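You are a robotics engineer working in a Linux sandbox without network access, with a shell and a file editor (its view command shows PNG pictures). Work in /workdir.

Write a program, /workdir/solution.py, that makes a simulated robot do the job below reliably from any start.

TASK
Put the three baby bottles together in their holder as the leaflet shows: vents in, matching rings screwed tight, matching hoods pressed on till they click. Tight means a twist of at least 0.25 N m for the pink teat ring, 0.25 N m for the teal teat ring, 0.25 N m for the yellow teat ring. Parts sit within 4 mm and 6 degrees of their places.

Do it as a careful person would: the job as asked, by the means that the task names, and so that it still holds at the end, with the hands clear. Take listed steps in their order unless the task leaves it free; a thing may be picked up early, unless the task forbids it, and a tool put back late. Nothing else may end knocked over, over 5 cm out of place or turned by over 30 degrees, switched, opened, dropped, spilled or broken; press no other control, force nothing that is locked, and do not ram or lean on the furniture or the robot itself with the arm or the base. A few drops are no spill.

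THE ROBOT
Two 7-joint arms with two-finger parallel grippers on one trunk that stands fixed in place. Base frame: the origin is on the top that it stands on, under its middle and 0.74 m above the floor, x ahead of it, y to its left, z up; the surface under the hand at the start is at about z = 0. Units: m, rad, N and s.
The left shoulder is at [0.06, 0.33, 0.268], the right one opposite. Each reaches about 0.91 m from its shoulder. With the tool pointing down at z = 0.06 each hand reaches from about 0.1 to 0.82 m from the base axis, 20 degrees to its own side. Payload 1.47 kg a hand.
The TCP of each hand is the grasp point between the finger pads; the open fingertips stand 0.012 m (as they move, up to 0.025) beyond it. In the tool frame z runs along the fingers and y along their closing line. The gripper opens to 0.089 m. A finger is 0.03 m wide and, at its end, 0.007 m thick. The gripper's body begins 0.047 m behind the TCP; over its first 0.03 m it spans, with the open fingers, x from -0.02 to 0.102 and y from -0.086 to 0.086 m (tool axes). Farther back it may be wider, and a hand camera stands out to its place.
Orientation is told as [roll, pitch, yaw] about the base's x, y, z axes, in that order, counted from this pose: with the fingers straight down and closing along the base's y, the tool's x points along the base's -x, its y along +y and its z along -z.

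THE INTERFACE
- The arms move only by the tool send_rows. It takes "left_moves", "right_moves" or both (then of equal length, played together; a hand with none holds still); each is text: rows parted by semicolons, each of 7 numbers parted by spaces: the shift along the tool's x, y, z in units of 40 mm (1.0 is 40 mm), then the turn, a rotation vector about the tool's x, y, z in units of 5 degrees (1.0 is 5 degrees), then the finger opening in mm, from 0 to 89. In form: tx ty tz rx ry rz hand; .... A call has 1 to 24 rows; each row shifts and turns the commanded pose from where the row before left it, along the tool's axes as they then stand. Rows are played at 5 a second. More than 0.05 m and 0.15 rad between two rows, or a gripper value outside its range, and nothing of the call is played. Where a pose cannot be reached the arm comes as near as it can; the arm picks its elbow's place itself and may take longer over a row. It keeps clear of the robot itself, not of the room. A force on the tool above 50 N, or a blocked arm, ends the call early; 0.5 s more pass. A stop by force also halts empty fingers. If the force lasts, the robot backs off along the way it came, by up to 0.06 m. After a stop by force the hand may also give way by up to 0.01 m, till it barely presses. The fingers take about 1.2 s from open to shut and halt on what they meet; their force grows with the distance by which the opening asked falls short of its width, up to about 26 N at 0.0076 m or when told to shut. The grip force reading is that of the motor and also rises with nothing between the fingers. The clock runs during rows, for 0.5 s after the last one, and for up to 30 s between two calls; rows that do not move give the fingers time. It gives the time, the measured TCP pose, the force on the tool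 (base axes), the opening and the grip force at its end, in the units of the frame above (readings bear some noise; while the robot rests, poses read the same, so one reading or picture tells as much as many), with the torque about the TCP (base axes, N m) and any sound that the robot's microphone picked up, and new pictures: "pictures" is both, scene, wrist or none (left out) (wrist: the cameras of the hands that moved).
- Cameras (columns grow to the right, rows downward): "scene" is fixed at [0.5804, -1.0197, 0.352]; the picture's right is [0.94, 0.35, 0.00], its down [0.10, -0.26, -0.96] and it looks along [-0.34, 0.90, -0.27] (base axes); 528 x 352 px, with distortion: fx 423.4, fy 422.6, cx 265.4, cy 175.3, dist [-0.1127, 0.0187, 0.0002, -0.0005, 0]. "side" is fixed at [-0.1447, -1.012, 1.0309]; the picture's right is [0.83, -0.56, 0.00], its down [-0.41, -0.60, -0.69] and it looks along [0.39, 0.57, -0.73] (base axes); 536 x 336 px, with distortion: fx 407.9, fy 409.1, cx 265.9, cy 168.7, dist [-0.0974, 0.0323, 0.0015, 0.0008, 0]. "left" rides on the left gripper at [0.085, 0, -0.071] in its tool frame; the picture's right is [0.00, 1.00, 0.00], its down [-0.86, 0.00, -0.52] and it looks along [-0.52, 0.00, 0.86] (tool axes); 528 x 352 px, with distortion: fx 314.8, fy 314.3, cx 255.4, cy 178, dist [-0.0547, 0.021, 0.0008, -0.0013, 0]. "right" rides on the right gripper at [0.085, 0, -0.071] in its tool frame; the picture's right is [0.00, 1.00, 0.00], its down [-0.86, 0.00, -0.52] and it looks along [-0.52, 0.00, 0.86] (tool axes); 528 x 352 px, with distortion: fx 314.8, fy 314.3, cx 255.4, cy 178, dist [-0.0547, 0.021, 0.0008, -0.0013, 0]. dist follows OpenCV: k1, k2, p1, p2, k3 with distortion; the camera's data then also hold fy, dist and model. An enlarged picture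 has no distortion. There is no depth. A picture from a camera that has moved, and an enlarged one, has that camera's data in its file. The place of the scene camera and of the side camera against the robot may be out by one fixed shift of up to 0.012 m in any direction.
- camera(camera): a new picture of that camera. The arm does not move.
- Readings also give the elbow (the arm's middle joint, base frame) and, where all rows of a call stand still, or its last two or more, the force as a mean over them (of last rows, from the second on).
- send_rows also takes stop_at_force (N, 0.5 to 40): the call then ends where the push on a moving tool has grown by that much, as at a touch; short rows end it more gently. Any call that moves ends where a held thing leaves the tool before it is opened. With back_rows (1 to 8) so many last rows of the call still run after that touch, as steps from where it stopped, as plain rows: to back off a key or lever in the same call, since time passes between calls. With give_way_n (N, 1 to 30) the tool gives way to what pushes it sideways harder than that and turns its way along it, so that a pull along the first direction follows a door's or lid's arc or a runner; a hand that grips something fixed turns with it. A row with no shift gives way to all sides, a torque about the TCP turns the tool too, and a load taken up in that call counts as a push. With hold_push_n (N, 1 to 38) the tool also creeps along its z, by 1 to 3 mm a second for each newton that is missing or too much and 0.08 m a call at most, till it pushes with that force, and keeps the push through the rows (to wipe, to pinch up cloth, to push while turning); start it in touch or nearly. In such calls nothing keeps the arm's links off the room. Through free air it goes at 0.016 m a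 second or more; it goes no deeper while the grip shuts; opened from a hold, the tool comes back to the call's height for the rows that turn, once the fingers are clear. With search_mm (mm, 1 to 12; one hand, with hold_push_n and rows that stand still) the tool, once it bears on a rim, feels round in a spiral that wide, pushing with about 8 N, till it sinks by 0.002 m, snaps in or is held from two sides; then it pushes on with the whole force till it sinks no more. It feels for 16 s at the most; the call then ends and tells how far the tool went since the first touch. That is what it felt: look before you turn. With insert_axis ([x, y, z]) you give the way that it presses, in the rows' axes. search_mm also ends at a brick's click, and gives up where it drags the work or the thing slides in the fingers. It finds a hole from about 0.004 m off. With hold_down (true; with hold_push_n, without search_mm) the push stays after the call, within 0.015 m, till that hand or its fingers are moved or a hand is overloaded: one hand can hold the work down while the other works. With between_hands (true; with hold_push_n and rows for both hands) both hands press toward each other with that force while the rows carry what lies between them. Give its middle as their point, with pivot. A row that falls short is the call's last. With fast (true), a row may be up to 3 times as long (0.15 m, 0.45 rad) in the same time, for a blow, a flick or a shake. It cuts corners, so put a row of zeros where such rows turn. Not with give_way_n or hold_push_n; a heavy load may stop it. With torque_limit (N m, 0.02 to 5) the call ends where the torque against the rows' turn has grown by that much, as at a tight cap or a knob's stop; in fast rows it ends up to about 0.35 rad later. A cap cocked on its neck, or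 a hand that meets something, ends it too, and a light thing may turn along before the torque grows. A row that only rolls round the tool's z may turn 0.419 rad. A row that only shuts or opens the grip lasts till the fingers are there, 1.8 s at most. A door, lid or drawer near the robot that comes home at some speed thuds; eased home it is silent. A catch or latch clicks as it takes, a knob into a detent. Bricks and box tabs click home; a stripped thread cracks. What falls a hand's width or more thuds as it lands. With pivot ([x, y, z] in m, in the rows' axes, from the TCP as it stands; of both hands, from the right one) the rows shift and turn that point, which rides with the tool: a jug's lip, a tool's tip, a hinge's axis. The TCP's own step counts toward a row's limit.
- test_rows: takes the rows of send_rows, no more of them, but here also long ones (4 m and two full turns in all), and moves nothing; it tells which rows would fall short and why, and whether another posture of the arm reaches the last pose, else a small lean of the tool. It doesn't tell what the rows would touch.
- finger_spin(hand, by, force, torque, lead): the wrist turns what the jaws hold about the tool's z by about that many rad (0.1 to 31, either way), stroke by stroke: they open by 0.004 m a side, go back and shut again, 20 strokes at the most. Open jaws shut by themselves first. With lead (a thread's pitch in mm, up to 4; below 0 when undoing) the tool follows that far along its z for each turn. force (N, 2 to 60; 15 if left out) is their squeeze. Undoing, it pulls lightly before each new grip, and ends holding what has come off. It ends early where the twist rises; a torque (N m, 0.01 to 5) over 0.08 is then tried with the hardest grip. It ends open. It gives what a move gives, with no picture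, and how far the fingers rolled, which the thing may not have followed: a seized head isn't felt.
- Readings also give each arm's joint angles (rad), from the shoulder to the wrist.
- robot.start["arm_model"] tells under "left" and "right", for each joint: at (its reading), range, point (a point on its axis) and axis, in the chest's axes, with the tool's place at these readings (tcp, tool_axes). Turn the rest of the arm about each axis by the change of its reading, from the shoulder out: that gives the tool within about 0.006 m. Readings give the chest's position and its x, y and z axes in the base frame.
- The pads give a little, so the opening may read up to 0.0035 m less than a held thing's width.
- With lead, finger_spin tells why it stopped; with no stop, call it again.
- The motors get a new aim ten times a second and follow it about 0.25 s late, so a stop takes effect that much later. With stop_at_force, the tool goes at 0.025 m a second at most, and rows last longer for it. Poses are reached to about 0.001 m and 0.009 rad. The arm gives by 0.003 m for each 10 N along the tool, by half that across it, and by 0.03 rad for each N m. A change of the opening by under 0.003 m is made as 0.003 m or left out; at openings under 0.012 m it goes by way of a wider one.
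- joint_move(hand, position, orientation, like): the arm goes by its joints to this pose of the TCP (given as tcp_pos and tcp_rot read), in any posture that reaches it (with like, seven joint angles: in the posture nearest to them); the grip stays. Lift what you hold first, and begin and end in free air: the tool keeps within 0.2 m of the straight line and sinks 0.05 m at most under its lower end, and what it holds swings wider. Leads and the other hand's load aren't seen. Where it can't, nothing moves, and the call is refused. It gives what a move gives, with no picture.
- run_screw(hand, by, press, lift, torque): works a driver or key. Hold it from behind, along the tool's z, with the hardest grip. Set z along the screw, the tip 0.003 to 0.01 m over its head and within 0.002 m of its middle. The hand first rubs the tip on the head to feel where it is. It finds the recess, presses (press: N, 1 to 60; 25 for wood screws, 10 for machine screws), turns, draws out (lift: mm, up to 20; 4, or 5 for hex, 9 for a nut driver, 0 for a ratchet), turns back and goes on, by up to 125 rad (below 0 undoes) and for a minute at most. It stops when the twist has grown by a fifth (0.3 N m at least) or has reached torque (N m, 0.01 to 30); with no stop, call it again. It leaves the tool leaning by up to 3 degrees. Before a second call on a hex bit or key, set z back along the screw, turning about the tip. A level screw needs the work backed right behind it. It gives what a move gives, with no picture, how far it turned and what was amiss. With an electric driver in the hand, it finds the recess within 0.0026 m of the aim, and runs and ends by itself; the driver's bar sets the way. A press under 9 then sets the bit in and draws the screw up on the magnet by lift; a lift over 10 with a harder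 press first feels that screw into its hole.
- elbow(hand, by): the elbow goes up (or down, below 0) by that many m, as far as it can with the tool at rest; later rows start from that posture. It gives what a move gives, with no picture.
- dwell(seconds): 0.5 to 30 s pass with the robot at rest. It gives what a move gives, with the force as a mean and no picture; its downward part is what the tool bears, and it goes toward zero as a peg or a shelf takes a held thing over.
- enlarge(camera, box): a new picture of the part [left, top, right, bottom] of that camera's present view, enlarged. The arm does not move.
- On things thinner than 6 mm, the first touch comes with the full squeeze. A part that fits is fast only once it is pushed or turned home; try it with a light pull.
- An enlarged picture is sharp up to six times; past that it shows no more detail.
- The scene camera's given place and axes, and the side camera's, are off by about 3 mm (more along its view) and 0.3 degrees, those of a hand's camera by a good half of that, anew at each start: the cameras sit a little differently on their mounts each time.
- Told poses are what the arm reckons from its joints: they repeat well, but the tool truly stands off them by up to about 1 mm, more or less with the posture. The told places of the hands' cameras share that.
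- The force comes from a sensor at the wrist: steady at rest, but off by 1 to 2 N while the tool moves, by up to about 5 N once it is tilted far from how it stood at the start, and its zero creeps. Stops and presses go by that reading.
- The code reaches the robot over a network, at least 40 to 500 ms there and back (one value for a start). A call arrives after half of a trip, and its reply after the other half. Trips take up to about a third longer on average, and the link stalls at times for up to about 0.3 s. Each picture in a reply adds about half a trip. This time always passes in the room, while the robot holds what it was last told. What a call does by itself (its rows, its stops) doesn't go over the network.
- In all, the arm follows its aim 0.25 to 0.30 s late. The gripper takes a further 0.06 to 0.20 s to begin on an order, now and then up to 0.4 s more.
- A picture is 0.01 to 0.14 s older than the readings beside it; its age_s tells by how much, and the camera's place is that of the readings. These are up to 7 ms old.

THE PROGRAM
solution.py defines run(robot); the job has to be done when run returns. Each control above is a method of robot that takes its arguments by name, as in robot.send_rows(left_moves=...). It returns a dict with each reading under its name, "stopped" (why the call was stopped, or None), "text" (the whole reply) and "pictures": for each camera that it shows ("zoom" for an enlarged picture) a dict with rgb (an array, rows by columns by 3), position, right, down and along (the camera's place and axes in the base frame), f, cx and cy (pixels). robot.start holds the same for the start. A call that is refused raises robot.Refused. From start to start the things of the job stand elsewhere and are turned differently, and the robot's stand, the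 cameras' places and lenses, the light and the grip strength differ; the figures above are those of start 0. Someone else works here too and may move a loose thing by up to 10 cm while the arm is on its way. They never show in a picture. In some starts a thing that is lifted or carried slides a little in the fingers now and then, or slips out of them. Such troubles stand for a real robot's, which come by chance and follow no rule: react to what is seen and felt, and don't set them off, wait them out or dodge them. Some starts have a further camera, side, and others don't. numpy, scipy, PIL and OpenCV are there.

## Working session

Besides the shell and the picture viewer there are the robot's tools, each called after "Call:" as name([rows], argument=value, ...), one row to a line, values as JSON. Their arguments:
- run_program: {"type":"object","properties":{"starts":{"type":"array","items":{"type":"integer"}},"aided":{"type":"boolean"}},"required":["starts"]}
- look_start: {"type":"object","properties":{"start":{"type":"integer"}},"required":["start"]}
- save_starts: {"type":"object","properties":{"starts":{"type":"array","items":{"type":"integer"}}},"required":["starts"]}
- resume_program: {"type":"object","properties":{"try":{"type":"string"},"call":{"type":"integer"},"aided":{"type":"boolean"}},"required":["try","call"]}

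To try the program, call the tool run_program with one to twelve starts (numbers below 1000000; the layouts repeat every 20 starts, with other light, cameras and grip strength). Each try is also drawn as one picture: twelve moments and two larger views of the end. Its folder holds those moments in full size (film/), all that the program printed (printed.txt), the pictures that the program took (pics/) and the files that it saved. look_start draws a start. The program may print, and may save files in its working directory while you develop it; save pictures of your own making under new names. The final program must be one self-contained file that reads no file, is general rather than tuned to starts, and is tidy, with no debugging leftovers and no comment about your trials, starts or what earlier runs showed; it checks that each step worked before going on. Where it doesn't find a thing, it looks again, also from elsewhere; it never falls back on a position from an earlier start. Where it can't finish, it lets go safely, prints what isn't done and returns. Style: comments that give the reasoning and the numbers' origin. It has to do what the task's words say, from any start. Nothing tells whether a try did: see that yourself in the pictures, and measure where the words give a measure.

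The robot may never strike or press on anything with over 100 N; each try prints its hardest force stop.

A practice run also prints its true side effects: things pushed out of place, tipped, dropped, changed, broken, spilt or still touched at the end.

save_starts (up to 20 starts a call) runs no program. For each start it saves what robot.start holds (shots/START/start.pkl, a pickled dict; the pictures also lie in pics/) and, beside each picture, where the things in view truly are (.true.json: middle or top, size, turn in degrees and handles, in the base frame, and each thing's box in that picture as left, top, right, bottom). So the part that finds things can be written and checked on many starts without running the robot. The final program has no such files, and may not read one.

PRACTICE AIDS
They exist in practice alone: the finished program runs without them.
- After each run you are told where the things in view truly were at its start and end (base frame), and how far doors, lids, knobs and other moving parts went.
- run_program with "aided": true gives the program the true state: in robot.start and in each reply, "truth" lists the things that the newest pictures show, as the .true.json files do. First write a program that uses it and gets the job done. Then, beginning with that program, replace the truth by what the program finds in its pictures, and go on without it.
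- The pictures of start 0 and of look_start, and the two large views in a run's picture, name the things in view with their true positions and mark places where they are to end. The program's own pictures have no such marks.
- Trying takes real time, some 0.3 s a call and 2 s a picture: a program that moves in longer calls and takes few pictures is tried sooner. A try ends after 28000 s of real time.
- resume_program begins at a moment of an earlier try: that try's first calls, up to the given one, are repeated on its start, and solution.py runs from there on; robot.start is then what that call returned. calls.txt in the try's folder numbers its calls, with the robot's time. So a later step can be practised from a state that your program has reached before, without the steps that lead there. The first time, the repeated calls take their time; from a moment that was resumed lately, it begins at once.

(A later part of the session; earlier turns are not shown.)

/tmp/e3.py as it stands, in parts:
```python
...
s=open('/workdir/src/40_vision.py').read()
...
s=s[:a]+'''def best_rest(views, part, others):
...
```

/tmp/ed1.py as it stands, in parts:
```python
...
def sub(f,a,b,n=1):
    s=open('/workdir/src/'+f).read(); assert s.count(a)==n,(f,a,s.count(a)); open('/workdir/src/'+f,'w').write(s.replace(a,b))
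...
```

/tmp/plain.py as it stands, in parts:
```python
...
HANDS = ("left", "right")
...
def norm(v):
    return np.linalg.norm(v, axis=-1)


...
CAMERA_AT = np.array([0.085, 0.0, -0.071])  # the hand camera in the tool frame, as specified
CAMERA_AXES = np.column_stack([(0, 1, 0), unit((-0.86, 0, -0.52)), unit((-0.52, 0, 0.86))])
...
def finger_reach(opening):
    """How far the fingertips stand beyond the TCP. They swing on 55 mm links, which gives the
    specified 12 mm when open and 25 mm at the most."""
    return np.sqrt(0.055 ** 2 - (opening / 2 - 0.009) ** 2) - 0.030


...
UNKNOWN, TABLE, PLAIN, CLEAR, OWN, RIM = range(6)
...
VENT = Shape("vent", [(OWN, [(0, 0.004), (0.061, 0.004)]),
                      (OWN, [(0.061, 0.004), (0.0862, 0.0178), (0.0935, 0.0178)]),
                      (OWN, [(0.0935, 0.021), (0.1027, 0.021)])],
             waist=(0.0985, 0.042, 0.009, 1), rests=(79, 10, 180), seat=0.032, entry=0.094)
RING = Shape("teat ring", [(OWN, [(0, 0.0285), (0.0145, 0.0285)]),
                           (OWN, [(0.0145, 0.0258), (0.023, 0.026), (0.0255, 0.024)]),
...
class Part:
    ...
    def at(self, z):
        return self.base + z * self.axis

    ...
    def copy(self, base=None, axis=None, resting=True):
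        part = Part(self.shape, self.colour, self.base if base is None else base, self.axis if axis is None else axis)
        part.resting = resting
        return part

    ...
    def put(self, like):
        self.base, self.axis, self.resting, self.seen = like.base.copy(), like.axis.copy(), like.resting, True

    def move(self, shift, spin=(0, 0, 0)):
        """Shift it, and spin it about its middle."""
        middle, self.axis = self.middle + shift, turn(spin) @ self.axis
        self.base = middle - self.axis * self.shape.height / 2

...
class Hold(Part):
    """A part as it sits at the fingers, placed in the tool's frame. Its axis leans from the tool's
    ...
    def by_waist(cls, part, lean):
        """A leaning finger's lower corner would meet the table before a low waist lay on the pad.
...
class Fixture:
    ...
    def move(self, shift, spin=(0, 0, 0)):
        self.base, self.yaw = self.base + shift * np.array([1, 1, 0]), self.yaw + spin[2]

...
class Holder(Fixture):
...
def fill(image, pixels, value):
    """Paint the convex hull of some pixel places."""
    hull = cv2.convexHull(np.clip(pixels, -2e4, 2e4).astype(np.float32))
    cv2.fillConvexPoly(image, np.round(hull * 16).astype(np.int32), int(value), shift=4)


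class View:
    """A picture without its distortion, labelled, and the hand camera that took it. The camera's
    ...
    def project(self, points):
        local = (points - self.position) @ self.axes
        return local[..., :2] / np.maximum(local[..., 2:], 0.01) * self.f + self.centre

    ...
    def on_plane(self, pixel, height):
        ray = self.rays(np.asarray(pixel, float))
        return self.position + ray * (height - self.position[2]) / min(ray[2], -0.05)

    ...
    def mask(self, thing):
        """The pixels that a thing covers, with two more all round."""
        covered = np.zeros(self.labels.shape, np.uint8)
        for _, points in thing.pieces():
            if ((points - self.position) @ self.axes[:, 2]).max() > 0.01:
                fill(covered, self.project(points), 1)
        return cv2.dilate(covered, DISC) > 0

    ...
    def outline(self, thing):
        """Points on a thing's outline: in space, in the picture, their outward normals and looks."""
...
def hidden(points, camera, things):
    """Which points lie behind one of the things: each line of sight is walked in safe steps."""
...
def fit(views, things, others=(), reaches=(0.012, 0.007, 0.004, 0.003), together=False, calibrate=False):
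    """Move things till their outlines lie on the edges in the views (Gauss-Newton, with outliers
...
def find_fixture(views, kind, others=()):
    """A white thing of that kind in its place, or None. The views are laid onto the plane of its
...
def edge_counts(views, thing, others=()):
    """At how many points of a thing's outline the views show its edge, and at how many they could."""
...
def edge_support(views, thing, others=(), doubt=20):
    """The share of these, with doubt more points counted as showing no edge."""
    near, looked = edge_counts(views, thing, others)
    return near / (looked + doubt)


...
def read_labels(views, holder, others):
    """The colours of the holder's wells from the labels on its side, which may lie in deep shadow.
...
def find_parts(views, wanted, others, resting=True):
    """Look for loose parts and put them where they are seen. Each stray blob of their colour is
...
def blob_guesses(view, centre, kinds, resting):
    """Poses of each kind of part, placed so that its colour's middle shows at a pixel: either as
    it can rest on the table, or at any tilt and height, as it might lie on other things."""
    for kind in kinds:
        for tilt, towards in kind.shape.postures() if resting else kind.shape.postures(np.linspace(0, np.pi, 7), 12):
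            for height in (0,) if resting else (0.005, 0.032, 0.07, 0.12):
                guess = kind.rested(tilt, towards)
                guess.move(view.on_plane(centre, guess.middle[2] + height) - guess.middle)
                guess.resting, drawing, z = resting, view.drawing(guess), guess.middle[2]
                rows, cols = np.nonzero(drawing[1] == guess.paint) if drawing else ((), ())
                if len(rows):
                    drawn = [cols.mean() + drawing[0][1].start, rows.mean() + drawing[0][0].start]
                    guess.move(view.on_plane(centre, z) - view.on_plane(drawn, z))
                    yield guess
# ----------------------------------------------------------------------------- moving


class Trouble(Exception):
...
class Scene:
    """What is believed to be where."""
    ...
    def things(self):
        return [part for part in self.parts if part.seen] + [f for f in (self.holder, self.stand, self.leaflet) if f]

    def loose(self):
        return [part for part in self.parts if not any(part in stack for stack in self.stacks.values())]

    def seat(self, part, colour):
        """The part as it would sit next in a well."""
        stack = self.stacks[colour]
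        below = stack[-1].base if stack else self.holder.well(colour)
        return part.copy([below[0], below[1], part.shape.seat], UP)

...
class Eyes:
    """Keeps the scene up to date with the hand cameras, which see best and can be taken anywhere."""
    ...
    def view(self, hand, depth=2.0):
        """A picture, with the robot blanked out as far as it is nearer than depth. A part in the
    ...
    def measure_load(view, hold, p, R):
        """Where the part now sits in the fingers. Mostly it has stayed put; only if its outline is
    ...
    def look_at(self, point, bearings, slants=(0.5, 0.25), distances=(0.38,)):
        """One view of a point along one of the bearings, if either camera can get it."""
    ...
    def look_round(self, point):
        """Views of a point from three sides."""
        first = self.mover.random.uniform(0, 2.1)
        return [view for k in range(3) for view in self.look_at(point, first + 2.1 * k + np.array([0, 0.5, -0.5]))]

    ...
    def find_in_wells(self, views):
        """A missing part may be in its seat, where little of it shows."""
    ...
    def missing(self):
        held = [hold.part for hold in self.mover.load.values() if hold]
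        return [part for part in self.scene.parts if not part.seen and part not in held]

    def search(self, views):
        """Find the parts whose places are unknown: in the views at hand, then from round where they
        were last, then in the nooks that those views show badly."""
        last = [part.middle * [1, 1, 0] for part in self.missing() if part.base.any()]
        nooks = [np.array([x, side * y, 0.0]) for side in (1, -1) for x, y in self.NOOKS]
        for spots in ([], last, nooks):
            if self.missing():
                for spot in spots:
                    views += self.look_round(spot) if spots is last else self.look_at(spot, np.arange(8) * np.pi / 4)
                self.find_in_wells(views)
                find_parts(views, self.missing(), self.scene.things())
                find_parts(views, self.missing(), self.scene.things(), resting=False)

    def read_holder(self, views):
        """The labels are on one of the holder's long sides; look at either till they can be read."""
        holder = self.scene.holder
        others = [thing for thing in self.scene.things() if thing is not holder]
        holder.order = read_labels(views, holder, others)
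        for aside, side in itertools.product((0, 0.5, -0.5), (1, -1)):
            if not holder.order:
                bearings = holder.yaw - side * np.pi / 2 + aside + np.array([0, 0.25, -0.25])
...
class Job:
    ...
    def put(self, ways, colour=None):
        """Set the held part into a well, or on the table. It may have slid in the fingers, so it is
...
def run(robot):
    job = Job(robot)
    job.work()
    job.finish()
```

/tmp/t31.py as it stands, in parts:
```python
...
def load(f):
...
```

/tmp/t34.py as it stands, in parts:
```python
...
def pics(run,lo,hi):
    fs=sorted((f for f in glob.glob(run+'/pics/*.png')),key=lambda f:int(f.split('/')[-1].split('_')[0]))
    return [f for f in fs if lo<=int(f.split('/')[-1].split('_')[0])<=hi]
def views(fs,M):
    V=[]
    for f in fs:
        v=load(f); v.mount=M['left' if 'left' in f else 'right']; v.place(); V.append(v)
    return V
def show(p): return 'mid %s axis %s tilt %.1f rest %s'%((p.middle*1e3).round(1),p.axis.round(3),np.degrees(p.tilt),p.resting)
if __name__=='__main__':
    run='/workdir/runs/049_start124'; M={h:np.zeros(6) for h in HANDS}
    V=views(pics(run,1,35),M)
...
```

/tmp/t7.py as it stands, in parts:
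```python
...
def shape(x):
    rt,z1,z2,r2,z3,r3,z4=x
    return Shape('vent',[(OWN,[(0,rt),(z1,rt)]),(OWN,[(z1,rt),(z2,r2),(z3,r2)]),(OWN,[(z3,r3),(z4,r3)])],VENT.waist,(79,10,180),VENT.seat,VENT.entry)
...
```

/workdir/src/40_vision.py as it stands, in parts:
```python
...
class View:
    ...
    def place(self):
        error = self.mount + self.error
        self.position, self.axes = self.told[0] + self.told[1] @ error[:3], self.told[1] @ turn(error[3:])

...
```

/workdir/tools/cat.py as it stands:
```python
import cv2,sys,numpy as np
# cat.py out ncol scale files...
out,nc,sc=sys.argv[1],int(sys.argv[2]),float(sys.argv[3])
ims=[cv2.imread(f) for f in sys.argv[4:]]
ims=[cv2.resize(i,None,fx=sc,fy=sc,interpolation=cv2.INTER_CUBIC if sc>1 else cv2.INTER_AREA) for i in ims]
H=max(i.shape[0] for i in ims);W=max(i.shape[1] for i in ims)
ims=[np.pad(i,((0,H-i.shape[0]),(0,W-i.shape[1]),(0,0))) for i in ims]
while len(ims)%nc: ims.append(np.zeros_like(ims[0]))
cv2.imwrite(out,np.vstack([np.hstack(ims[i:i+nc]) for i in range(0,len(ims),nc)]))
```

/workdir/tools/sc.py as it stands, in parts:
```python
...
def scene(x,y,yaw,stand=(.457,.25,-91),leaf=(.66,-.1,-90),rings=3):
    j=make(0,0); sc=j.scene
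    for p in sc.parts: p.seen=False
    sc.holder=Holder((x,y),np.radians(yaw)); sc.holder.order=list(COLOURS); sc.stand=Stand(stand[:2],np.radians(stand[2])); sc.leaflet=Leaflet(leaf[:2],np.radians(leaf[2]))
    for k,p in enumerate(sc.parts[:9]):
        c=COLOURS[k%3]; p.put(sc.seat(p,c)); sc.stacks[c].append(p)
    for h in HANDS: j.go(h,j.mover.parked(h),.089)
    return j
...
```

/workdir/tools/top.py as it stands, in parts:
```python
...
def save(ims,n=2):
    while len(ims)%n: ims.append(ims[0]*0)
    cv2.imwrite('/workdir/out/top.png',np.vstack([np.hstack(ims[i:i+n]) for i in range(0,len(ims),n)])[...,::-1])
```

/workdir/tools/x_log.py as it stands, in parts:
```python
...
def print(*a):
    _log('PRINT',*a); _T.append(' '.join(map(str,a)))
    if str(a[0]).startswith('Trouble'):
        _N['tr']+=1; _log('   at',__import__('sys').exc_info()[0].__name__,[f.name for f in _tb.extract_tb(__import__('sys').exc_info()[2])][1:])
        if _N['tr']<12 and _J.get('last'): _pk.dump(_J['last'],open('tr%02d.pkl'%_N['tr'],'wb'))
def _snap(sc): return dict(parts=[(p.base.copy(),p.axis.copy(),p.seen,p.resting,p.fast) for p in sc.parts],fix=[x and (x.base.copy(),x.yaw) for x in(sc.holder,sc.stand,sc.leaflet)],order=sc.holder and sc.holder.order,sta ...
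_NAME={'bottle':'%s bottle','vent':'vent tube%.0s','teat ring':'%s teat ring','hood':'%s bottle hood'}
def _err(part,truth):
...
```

View /tmp/o.png

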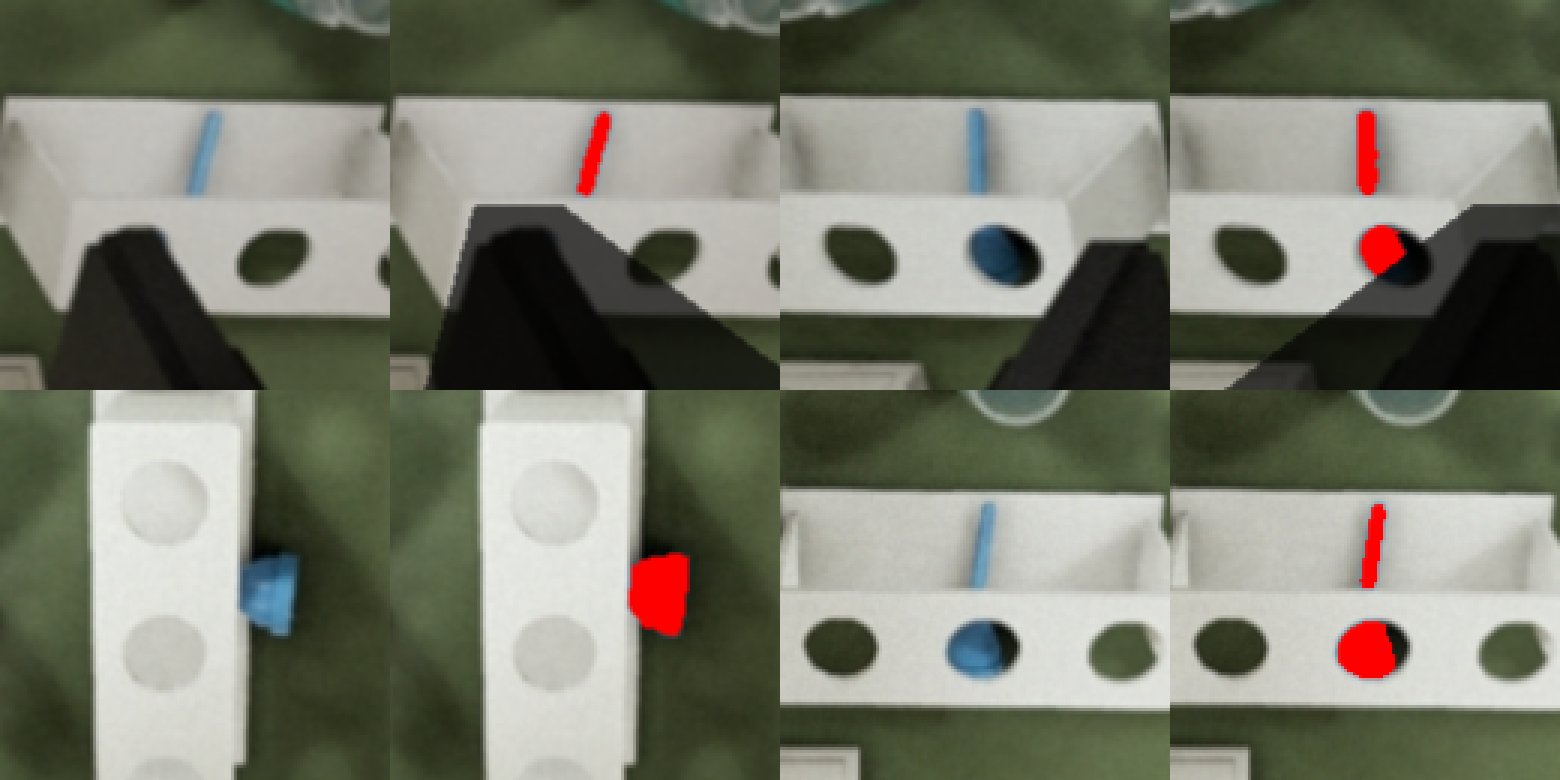

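```bash
cd /workdir; cat > /tmp/t36.py <<'EOF'
"first surveys of many runs: find_parts against the layout's truth. t36.py module [runs...]"
import sys,importlib,time; sys.path.insert(0,'/tmp')
import t34,t31
from t34 import *
from multiprocessing import Pool
MOD=importlib.import_module(sys.argv[1])
NAME={'bottle':'%s bottle','vent':'vent tube%.0s','teat ring':'%s teat ring','hood':'%s bottle hood'}
def truth(n):
    out=[]
    for f in glob.glob('/workdir/shots/%d/**/*.true.json'%(n%20),recursive=True):
        d=json.load(open(f)); out+=(d if isinstance(d,list) else d.get('things',d))
    return out
def one(run):
    S=MOD; t31.View=S.View; name=run.split('/')[-1]; M={h:np.zeros(6) for h in HANDS}
    V=views(pics(run,1,999)[:10],M); sc=S.Scene(); c='/tmp/fix_%s.pkl'%name
    if os.path.exists(c):
        F=pickle.load(open(c,'rb')); sc.leaflet,sc.holder,sc.stand=(k(*f) if f else None for k,f in zip((S.Leaflet,S.Holder,S.Stand),F))
    else: sc.leaflet=S.find_fixture(V,S.Leaflet)
    for v in V:
        for t in filter(None,(sc.leaflet,sc.mast)): v.backdrop|=v.mask(t)
    if not os.path.exists(c):
        sc.holder=S.find_fixture(V,S.Holder,[sc.leaflet]); sc.stand=S.find_fixture(V,S.Stand,[sc.leaflet,sc.holder])
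        pickle.dump([f and (f.base,f.yaw) for f in (sc.leaflet,sc.holder,sc.stand)],open(c,'wb'))
    t=time.process_time(); S.find_parts(V,sc.parts,sc.things()); t=time.process_time()-t
    S.fit(V,[t for t in sc.things() if t is not sc.leaflet],sc.things(),reaches=(0.008, 0.006, 0.005, 0.004, 0.003, 0.003), calibrate=True)
    S.find_parts(V,[p for p in sc.parts if not p.seen],sc.things())
    T=truth(int(name.split('start')[1])); o=[]; sup=[]
    for p in sc.parts:
        if not p.seen: o.append('%s UNSEEN'%p); continue
        e=min([norm(p.middle-t['centre']) for t in T if t['name']==NAME[p.shape.name]%p.colour] or [9]); s=S.edge_support(V,p,sc.things()); sup.append(s)
        if (e>.005 and e<9) or s<.55: o.append('%s err %.0f sup %.2f'%(p,e*1e3,s))
    return name,'%.0fs'%t,'min sup %.2f'%min(sup),o
if __name__=='__main__':
    runs=['/workdir/runs/'+r for r in sys.argv[2:]] or sorted(r for r in glob.glob('/workdir/runs/0*_start*') if r.split('/')[-1][:3] in ('039','042','048','049'))
    with Pool(2) as p:
        for r in p.imap(one,runs): print(*r,flush=True)
EOF
python3 - <<'EOF'
import pickle,glob,sys; sys.path.insert(0,'/tmp')
import plain
for f in glob.glob('/tmp/lab_*.pkl'):
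    fs,base,yaw,o=pickle.load(open(f,'rb')); d={k:(t.base,t.yaw) for k,t in o if k in('Leaflet','Stand')}
    pickle.dump([d.get('Leaflet'),(base,yaw),d.get('Stand')],open(f.replace('lab_','fix_'),'wb'))
EOF
cp /tmp/sol_049.py /tmp/old49.py; cd /tmp; time OMP_NUM_THREADS=1 python3 t36.py old49
```

```text
039_start60 23s min sup 0.72 []
039_start61 22s min sup 0.73 []
039_start62 20s min sup 0.77 []
039_start63 25s min sup 0.72 []
039_start64 31s min sup 0.25 ['blue vent err 63 sup 0.25']
039_start65 15s min sup 0.72 []
039_start66 25s min sup 0.52 ['yellow teat ring err 1 sup 0.52']
039_start67 28s min sup 0.68 []
039_start70 31s min sup 0.70 []
039_start71 20s min sup 0.62 []
039_start73 21s min sup 0.71 []
039_start79 15s min sup 0.79 []
042_start68 22s min sup 0.61 []
042_start69 38s min sup 0.76 []
042_start72 22s min sup 0.69 []
042_start74 40s min sup 0.70 []
042_start75 14s min sup 0.69 []
042_start76 15s min sup 0.69 []
042_start77 24s min sup 0.72 []
042_start78 29s min sup 0.77 []
042_start85 20s min sup 0.76 []
042_start90 37s min sup 0.68 []
042_start91 25s min sup 0.62 []
042_start99 10s min sup 0.75 []
048_start100 16s min sup 0.69 []
048_start101 26s min sup 0.73 []
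048_start102 18s min sup 0.77 []
048_start103 16s min sup 0.70 []
048_start104 27s min sup 0.67 []
048_start105 14s min sup 0.72 []
048_start106 28s min sup 0.58 []
048_start107 35s min sup 0.65 []
048_start108 24s min sup 0.61 []
048_start109 17s min sup 0.76 []
048_start110 21s min sup 0.69 []
048_start112 32s min sup 0.71 []
049_start111 18s min sup 0.62 []
049_start113 22s min sup 0.71 []
049_start114 21s min sup 0.67 []
049_start115 14s min sup 0.72 []
049_start116 17s min sup 0.68 []
049_start117 31s min sup 0.73 []
049_start118 4s min sup 0.76 []
049_start119 12s min sup 0.75 []
Still running in the background as job /tmp/bash_jobs.1000/ab8b53743b06 (pid 14736).
```

```bash
cd /workdir; sleep 45; tail -5 /tmp/bash_jobs.1000/ab8b53743b06/stdout; python3 - <<'EOF'
import sys; sys.path.insert(0,'/tmp')
from ed1 import sub
sub('40_vision.py','''    """Poses of each kind of part, placed so that its colour's middle shows at a pixel: either as
    it can rest on the table, or at any tilt and height, as it might lie on other things."""''','''    """Poses of each kind of part, placed so that its colour's middle shows at a pixel: either as
    it can rest on the table, or at any tilt and height, as it might lie on other things. Of a vent
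    that lies in the stand, just the tube or just the funnel may show."""''')
sub('40_vision.py','''                    guess.move(view.on_plane(centre, z) - view.on_plane(drawn, z))
                    yield guess
''','''                    guess.move(view.on_plane(centre, z) - view.on_plane(drawn, z))
                    yield guess
                for end in map(guess.at, (0.025, 0.09) if resting and kind.shape is VENT and 1 < tilt < 2 else ()):
                    yield guess.copy(guess.base + view.on_plane(centre, end[2]) - end)
''')
EOF
tools/build.sh; cp solution.py /tmp/plain.py; cp /tmp/sol_049.py solution.py; cd /tmp; time OMP_NUM_THREADS=1 python3 t36.py plain 049_start124 039_start64 048_start104 033_start24 033_start4 032_start4 049_start111 049_start113 039_start71 042_start91
```

```text
049_start119 12s min sup 0.75 []
049_start124 22s min sup 0.27 ['blue vent err 64 sup 0.27']
049_start125 15s min sup 0.75 []
049_start130 16s min sup 0.68 []
049_start143 22s min sup 0.66 []
049_start124 23s min sup 0.69 []
039_start64 28s min sup 0.61 []
048_start104 27s min sup 0.68 []
033_start24 24s min sup 0.64 []
033_start4 33s min sup 0.64 []
032_start4 36s min sup 0.64 []
049_start111 21s min sup 0.62 []
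049_start113 26s min sup 0.71 []
039_start71 19s min sup 0.63 []
042_start91 28s min sup 0.62 []
real	2m40.718s
user	4m56.727s
sys	0m0.258s
```

```bash
cd /workdir; python3 - <<'EOF'
import sys; sys.path.insert(0,'/tmp')
from ed1 import sub
sub('60_eyes.py','''        """Find the parts whose places are unknown: in the views at hand, then from round where they
        were last, then in the nooks that those views show badly."""
        last = [part.middle * [1, 1, 0] for part in self.missing() if part.base.any()]
        nooks = [np.array([x, side * y, 0.0]) for side in (1, -1) for x, y in self.NOOKS]
        for spots in ([], last, nooks):
            if self.missing():
                for spot in spots:
                    views += self.look_round(spot) if spots is last else self.look_at(spot, np.arange(8) * np.pi / 4)
                self.find_in_wells(views)
                find_parts(views, self.missing(), self.scene.things())
                find_parts(views, self.missing(), self.scene.things(), resting=False)
''','''        """Find the parts whose places are unknown: in the views at hand, then from round where they
        were last, then in the nooks that those views show badly. A glimpse of a half hidden part can
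        be misread; a right pose has over half of its outline on edges, so one with less is looked round."""
        self.find_missing(views)
        for part in self.scene.loose():
            part.seen = part.seen and edge_support(views, part, self.scene.things()) > 0.4
        last = [part.middle * [1, 1, 0] for part in self.missing() if part.base.any()]
        nooks = [np.array([x, side * y, 0.0]) for side in (1, -1) for x, y in self.NOOKS]
        for spots in (last, nooks):
            if self.missing():
                for spot in spots:
                    views += self.look_round(spot) if spots is last else self.look_at(spot, np.arange(8) * np.pi / 4)
                self.find_missing(views)

    def find_missing(self, views):
        self.find_in_wells(views)
        find_parts(views, self.missing(), self.scene.things())
        find_parts(views, self.missing(), self.scene.things(), resting=False)
''')
EOF
tools/build.sh; cp solution.py /tmp/plain.py; cp /tmp/sol_049.py solution.py; grep -n "def blob_guesses" -A20 src/40_vision.py; sed -n 1,68p src/10_geometry.py | head -30
```

```text
396:def blob_guesses(view, centre, kinds, resting):
397-    """Poses of each kind of part, placed so that its colour's middle shows at a pixel: either as
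398-    it can rest on the table, or at any tilt and height, as it might lie on other things. Of a vent
399-    that lies in the stand, just the tube or just the funnel may show."""
400-    for kind in kinds:
401-        for tilt, towards in kind.shape.postures() if resting else kind.shape.postures(np.linspace(0, np.pi, 7), 12):
402-            for height in (0,) if resting else (0.005, 0.032, 0.07, 0.12):
403-                guess = kind.rested(tilt, towards)
404-                guess.move(view.on_plane(centre, guess.middle[2] + height) - guess.middle)
405-                guess.resting, drawing, z = resting, view.drawing(guess), guess.middle[2]
406-                rows, cols = np.nonzero(drawing[1] == guess.paint) if drawing else ((), ())
407-                if len(rows):
408-                    drawn = [cols.mean() + drawing[0][1].start, rows.mean() + drawing[0][0].start]
409-                    guess.move(view.on_plane(centre, z) - view.on_plane(drawn, z))
410-                    yield guess
411-                for end in map(guess.at, (0.025, 0.09) if resting and kind.shape is VENT and 1 < tilt < 2 else ()):
412-                    yield guess.copy(guess.base + view.on_plane(centre, end[2]) - end)
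import itertools
from collections import Counter, namedtuple

import numpy as np
import cv2
from scipy.spatial.transform import Rotation

# ----------------------------------------------------------------------------- geometry

UP = np.array([0.0, 0.0, 1.0])
TOOL_DOWN = np.diag([-1.0, 1.0, -1.0])  # the tool's axes at roll = pitch = yaw = 0
HANDS = ("left", "right")


def other(hand):
    return "right" if hand == "left" else "left"


def norm(v):
    return np.linalg.norm(v, axis=-1)


def unit(v):
    v = np.asarray(v, float)
    return v / np.maximum(norm(v), 1e-12)[..., None]


def turn(vector):
    """Rotation matrix of a rotation vector."""
    return Rotation.from_rotvec(vector).as_matrix()
```

```bash
cd /workdir; python3 - <<'EOF'
import sys; sys.path.insert(0,'/tmp')
from ed1 import sub
sub('40_vision.py','''                for end in map(guess.at, (0.025, 0.09) if resting and kind.shape is VENT and 1 < tilt < 2 else ()):
                    yield guess.copy(guess.base + view.on_plane(centre, end[2]) - end)
''','''                if resting and kind.shape is VENT and tilt == VENT.rests[0]:
                    for end in (guess.at(0.03), guess.at(0.09)):  # the middles of its tube and of its funnel
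                        yield guess.copy(guess.base + view.on_plane(centre, end[2]) - end)
''')
EOF
tools/build.sh; cp solution.py /tmp/plain.py; cp /tmp/sol_049.py solution.py; cd /tmp; time OMP_NUM_THREADS=1 timeout 570 python3 t36.py plain 049_start124 039_start64 048_start104 033_start24 033_start4 032_start4 049_start111 049_start113 039_start71 042_start91 039_start73 048_start106 039_start66 042_start68 048_start108 048_start107 042_start90 049_start130 049_start143 049_start116 049_start114 049_start118 049_start119 049_start125 049_start115 049_start117 048_start100 048_start101 048_start102 048_start103 048_start109 048_start112
```

```text
049_start124 26s min sup 0.69 []
039_start64 32s min sup 0.61 []
048_start104 31s min sup 0.67 []
033_start24 26s min sup 0.64 []
033_start4 34s min sup 0.64 []
032_start4 36s min sup 0.64 []
049_start111 20s min sup 0.62 []
049_start113 24s min sup 0.71 []
039_start71 19s min sup 0.63 []
042_start91 27s min sup 0.62 []
039_start73 21s min sup 0.71 []
048_start106 30s min sup 0.58 []
039_start66 25s min sup 0.52 ['yellow teat ring err 1 sup 0.52']
042_start68 22s min sup 0.61 []
048_start108 28s min sup 0.61 []
048_start107 37s min sup 0.65 []
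042_start90 40s min sup 0.68 []
049_start130 17s min sup 0.68 []
049_start143 24s min sup 0.66 []
049_start116 20s min sup 0.68 []
049_start114 22s min sup 0.67 []
049_start118 5s min sup 0.76 []
049_start119 12s min sup 0.75 []
049_start125 15s min sup 0.75 []
049_start115 15s min sup 0.72 []
049_start117 32s min sup 0.72 []
048_start100 16s min sup 0.69 []
048_start101 27s min sup 0.73 []
048_start102 20s min sup 0.77 []
048_start103 16s min sup 0.70 []
048_start109 19s min sup 0.76 []
048_start112 35s min sup 0.71 []
real	7m22.392s
user	14m11.517s
sys	0m0.585s
```

```bash
cd /workdir; ls runs/049_start113/pics | grep png | head -75 | tr '\n' ' '; echo; ls runs/049_start115/pics | grep png | sed -n 30,62p | tr '\n' ' '; ls runs/049_start115/film
```

```text
000_left.png 000_right.png 000_scene.png 000_side.png 006_left.png 008_left.png 011_left.png 013_left.png 016_left.png 021_right.png 023_right.png 026_right.png 028_right.png 031_right.png 034_right.png 043_left.png 045_left.png 054_left.png 056_left.png 063_left.png 068_left.png 070_left.png 080_left.png 082_left.png 087_left.png 089_left.png 097_left.png 099_left.png 101_left.png 104_left.png 106_left.png 108_left.png 113_right.png 115_right.png 118_right.png 120_right.png 122_right.png 129_left.png 131_left.png 139_left.png 141_left.png 146_left.png 148_left.png 154_left.png 156_left.png 159_left.png 161_left.png 163_left.png 165_left.png 170_right.png 172_right.png 174_right.png 176_right.png 178_right.png 185_left.png 187_left.png 195_left.png 197_left.png 203_left.png 208_left.png 210_left.png 217_left.png 219_left.png 226_left.png 231_left.png 233_left.png 244_left.png 246_left.png 252_left.png 260_right.png 262_right.png 273_right.png 275_right.png 282_right.png 287_right.png 
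130_left.png 132_left.png 143_left.png 145_left.png 152_left.png 158_left.png 160_left.png 171_left.png 173_left.png 180_left.png 184_left.png 186_left.png 195_left.png 198_left.png 204_left.png 208_left.png 210_left.png 221_left.png 224_left.png 230_left.png 237_right.png 239_right.png 247_right.png 249_right.png 264_right.png 280_right.png 283_right.png 288_left.png 290_left.png 348_right.png 350_right.png 358_right.png 360_right.png 00_0s.png
01_38s.png
02_97s.png
03_145s.png
04_205s.png
05_286s.png
06_397s.png
07_552s.png
08_759s.png
09_890s.png
10_1039s.png
11_1152s.png
```

```bash
cd /workdir; P=runs/049_start113/pics; Q=runs/049_start115; python3 tools/cat.py /tmp/o.png 3 1 $P/080_left.png $P/082_left.png $P/087_left.png $P/089_left.png $P/139_left.png $P/141_left.png $P/146_left.png $P/148_left.png $P/195_left.png $Q/film/06_397s.png $Q/pics/247_right.png $Q/pics/230_left.png
```

```text
(no output)
```

View /tmp/o.png

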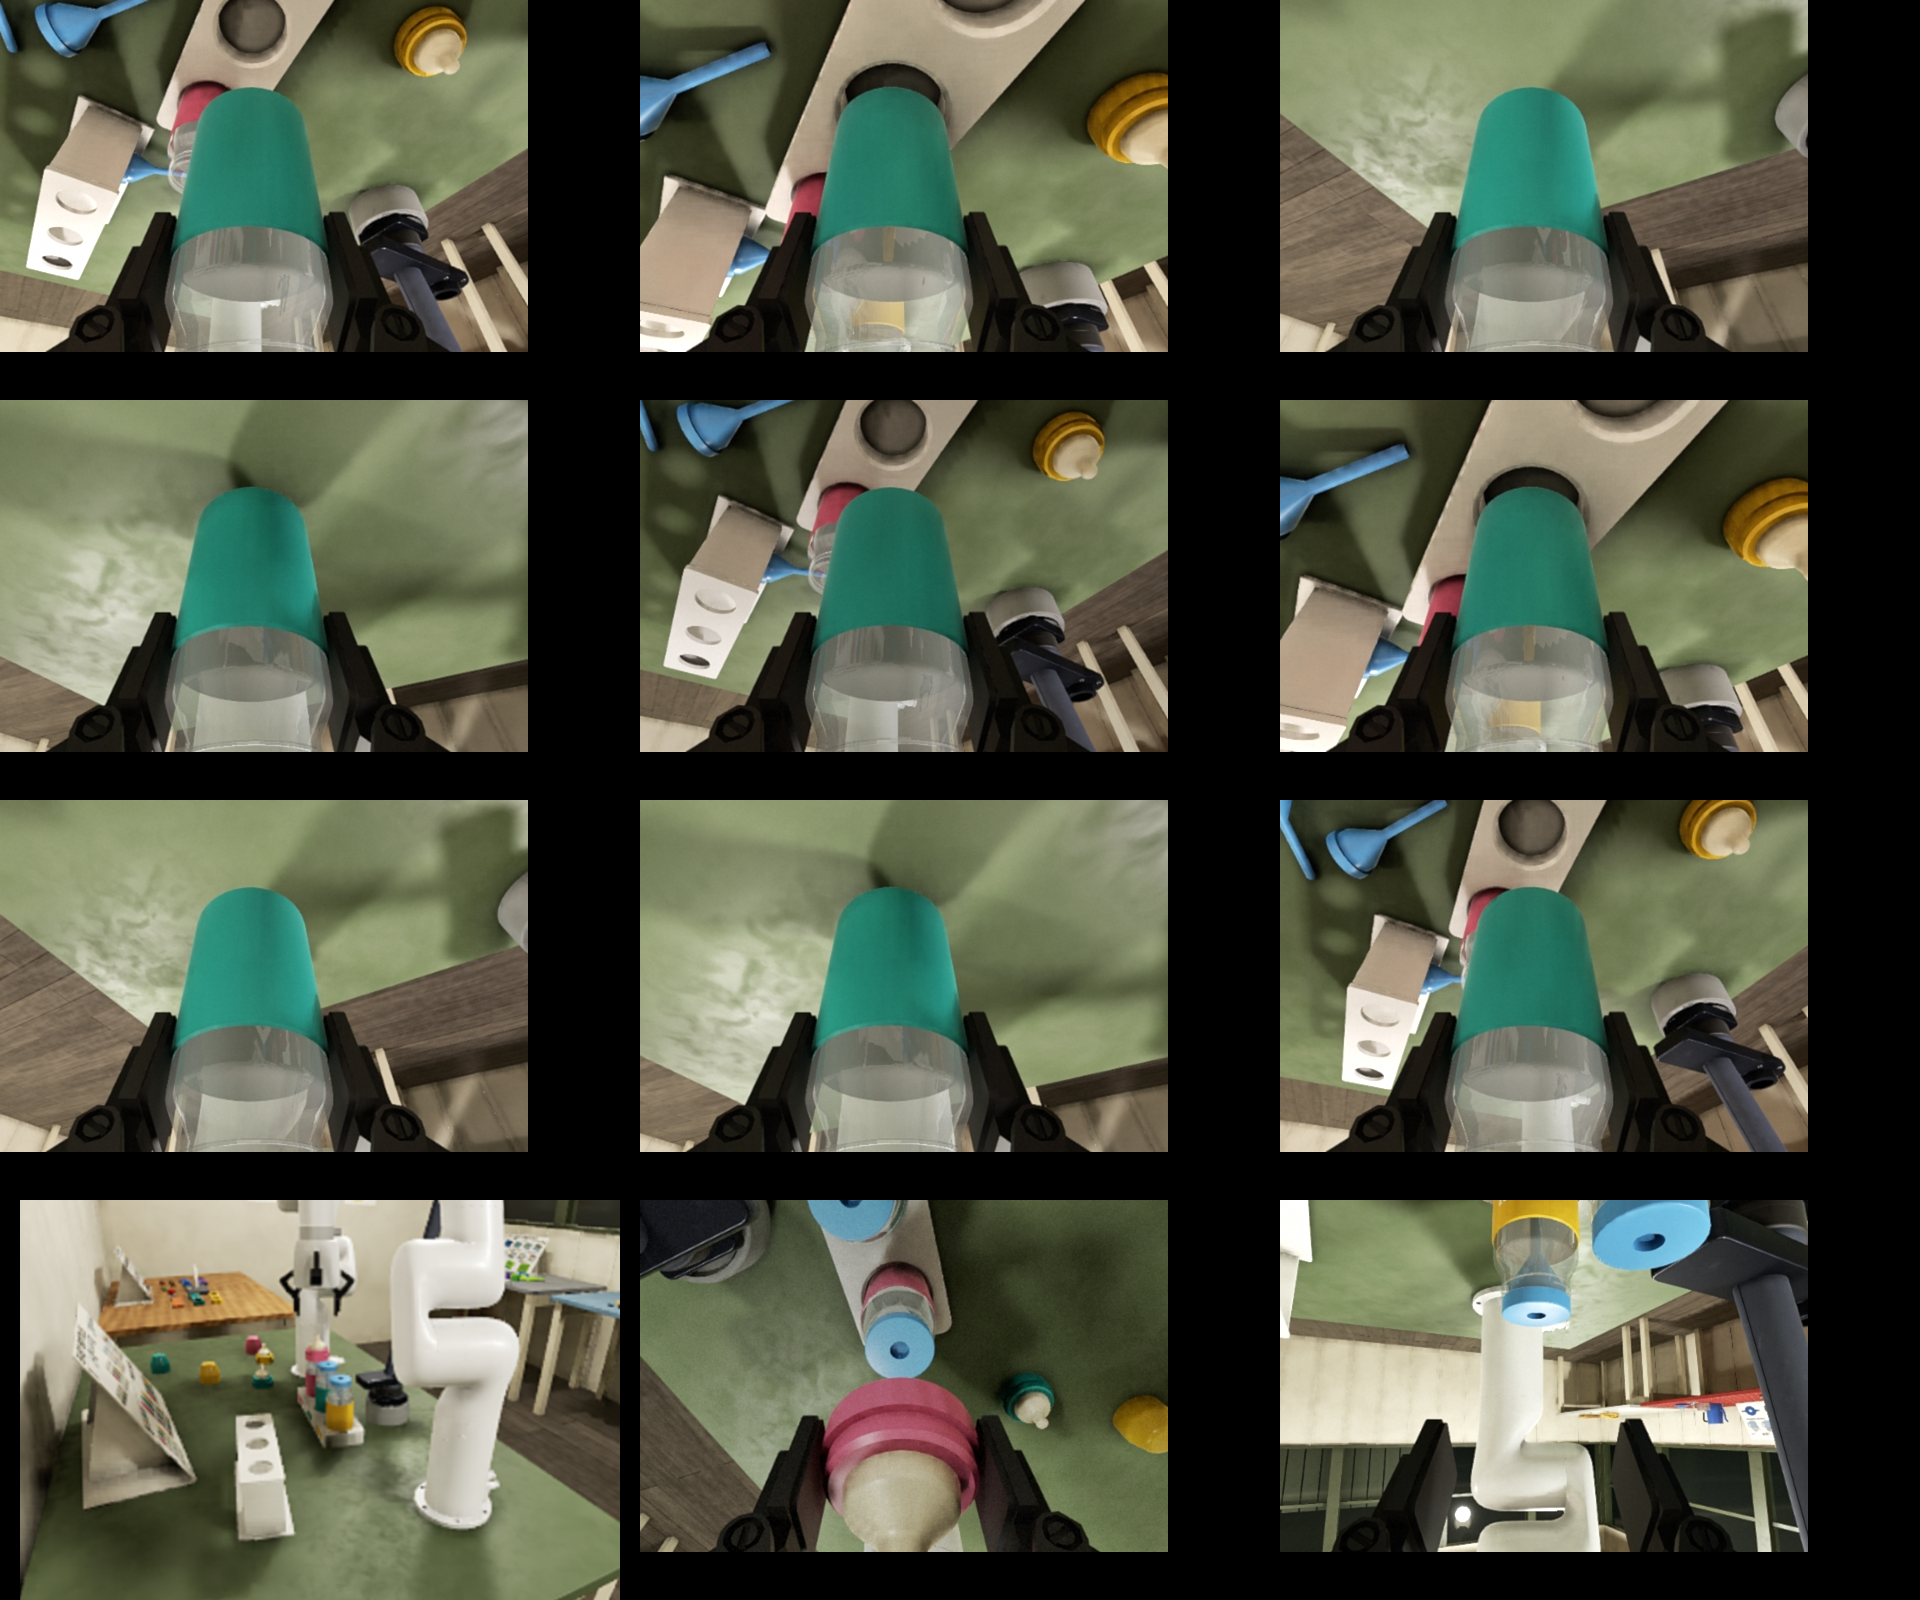

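```bash
cd /tmp; cat > /tmp/t37.py <<'EOF'
from t34 import *
run='/workdir/runs/049_start113'; M={h:np.zeros(6) for h in HANDS}
V=views(pics(run,1,35),M); sc=Scene()
F=pickle.load(open('/tmp/fix_049_start113.pkl','rb')); sc.leaflet,sc.holder,sc.stand=(k(*f) for k,f in zip((Leaflet,Holder,Stand),F))
for v in V: v.backdrop|=v.mask(sc.leaflet)|v.mask(sc.mast)
find_parts(V,sc.parts,sc.things())
fit(V,[t for t in sc.things() if t is not sc.leaflet],sc.things(),reaches=(0.008, 0.006, 0.005, 0.004, 0.003, 0.003), calibrate=True)
h=sc.holder; h.order=read_labels(V,h,[]); print(h.base,np.degrees(h.yaw),h.order)
pink,teal=sc.parts[:2]; pink.put(sc.seat(pink,'pink')); teal.seen=False
out=[]
for n in (80,82,139,141,195,197):
    f=pics(run,n,n)[0]; d=json.load(open(f[:-4]+'.json')); d['rgb']=np.array(Image.open(f).convert('RGB'))
    A=np.column_stack([d['right'],d['down'],d['along']]); R=Rotation.from_matrix(A@CAMERA_AXES.T).as_matrix(); p=np.array(d['position'])-R@CAMERA_AT
    v=View(d,p,R,M['left']); op=.054; pad, tip = op / 2 - 0.001, finger_reach(op) + 0.0015
    for side in (-1, 1):
        finger = [(x, side * (pad + out), tip - back) for x in (-0.0165, 0.0165) for out, back in ((0, 0), (0.01, 0), (0, 0.07), (0.02, 0.04), (0.04, 0.07))]
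        fill(v.labels, v.project(p + finger @ R.T), UNKNOWN)
    hold=Hold.by_waist(teal,0.); v.labels[v.mask(Eyes.measure_load(v,hold,p,R))]=UNKNOWN
    others=[t for t in sc.things() if t is not h]; g=Holder(h.base,h.yaw); print(n,'before',edge_counts([v],g,others),end=' ')
    fit([v],[g],others,reaches=(0.007,0.004,0.003)); print('shift',((g.base-h.base)@h.axes*1e3).round(1),'dyaw %.2f'%np.degrees(g.yaw-h.yaw),edge_counts([v],g,others))
    im=cv2.resize(cv2.undistort(d['rgb'],v.K,np.array(d['dist'])),None,fx=1.5,fy=1.5)
    P,px,nr,_=v.outline(h); c=~hidden(P,v.position,others)
    for q in px[c]: cv2.circle(im,tuple((q*1.5).round().astype(int)),1,(255,0,0) if v.labels[int(q[1]),int(q[0])]!=UNKNOWN else (0,0,0),-1)
    for q in v.outline(g)[1]: cv2.circle(im,tuple((q*1.5).round().astype(int)),1,(0,0,255),-1)
    out.append(im)
Image.fromarray(np.vstack([np.hstack(out[i:i+2]) for i in (0,2,4)])).save('/tmp/o.png')
EOF
python3 t37.py
```

```text
[ 0.31 -0.12  0.  ] 93.19105320206468 ['yellow', 'teal', 'pink']
80 before (np.int64(46), np.int64(47)) shift [1.5 1.3 0. ] dyaw -0.75 (np.int64(47), np.int64(48))
82 before (np.int64(37), np.int64(54)) shift [-22.6   0.9   0. ] dyaw -0.54 (np.int64(46), np.int64(47))
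139 before (np.int64(47), np.int64(48)) shift [1.6 1.2 0. ] dyaw -0.67 (np.int64(48), np.int64(49))
141 before (np.int64(36), np.int64(55)) shift [-20.3   0.9   0. ] dyaw -0.47 (np.int64(47), np.int64(49))
195 before (np.int64(49), np.int64(50)) shift [1.  0.7 0. ] dyaw -0.46 (np.int64(49), np.int64(49))
197 before (np.int64(51), np.int64(53)) shift [0.  0.1 0. ] dyaw -0.15 (np.int64(51), np.int64(53))
```

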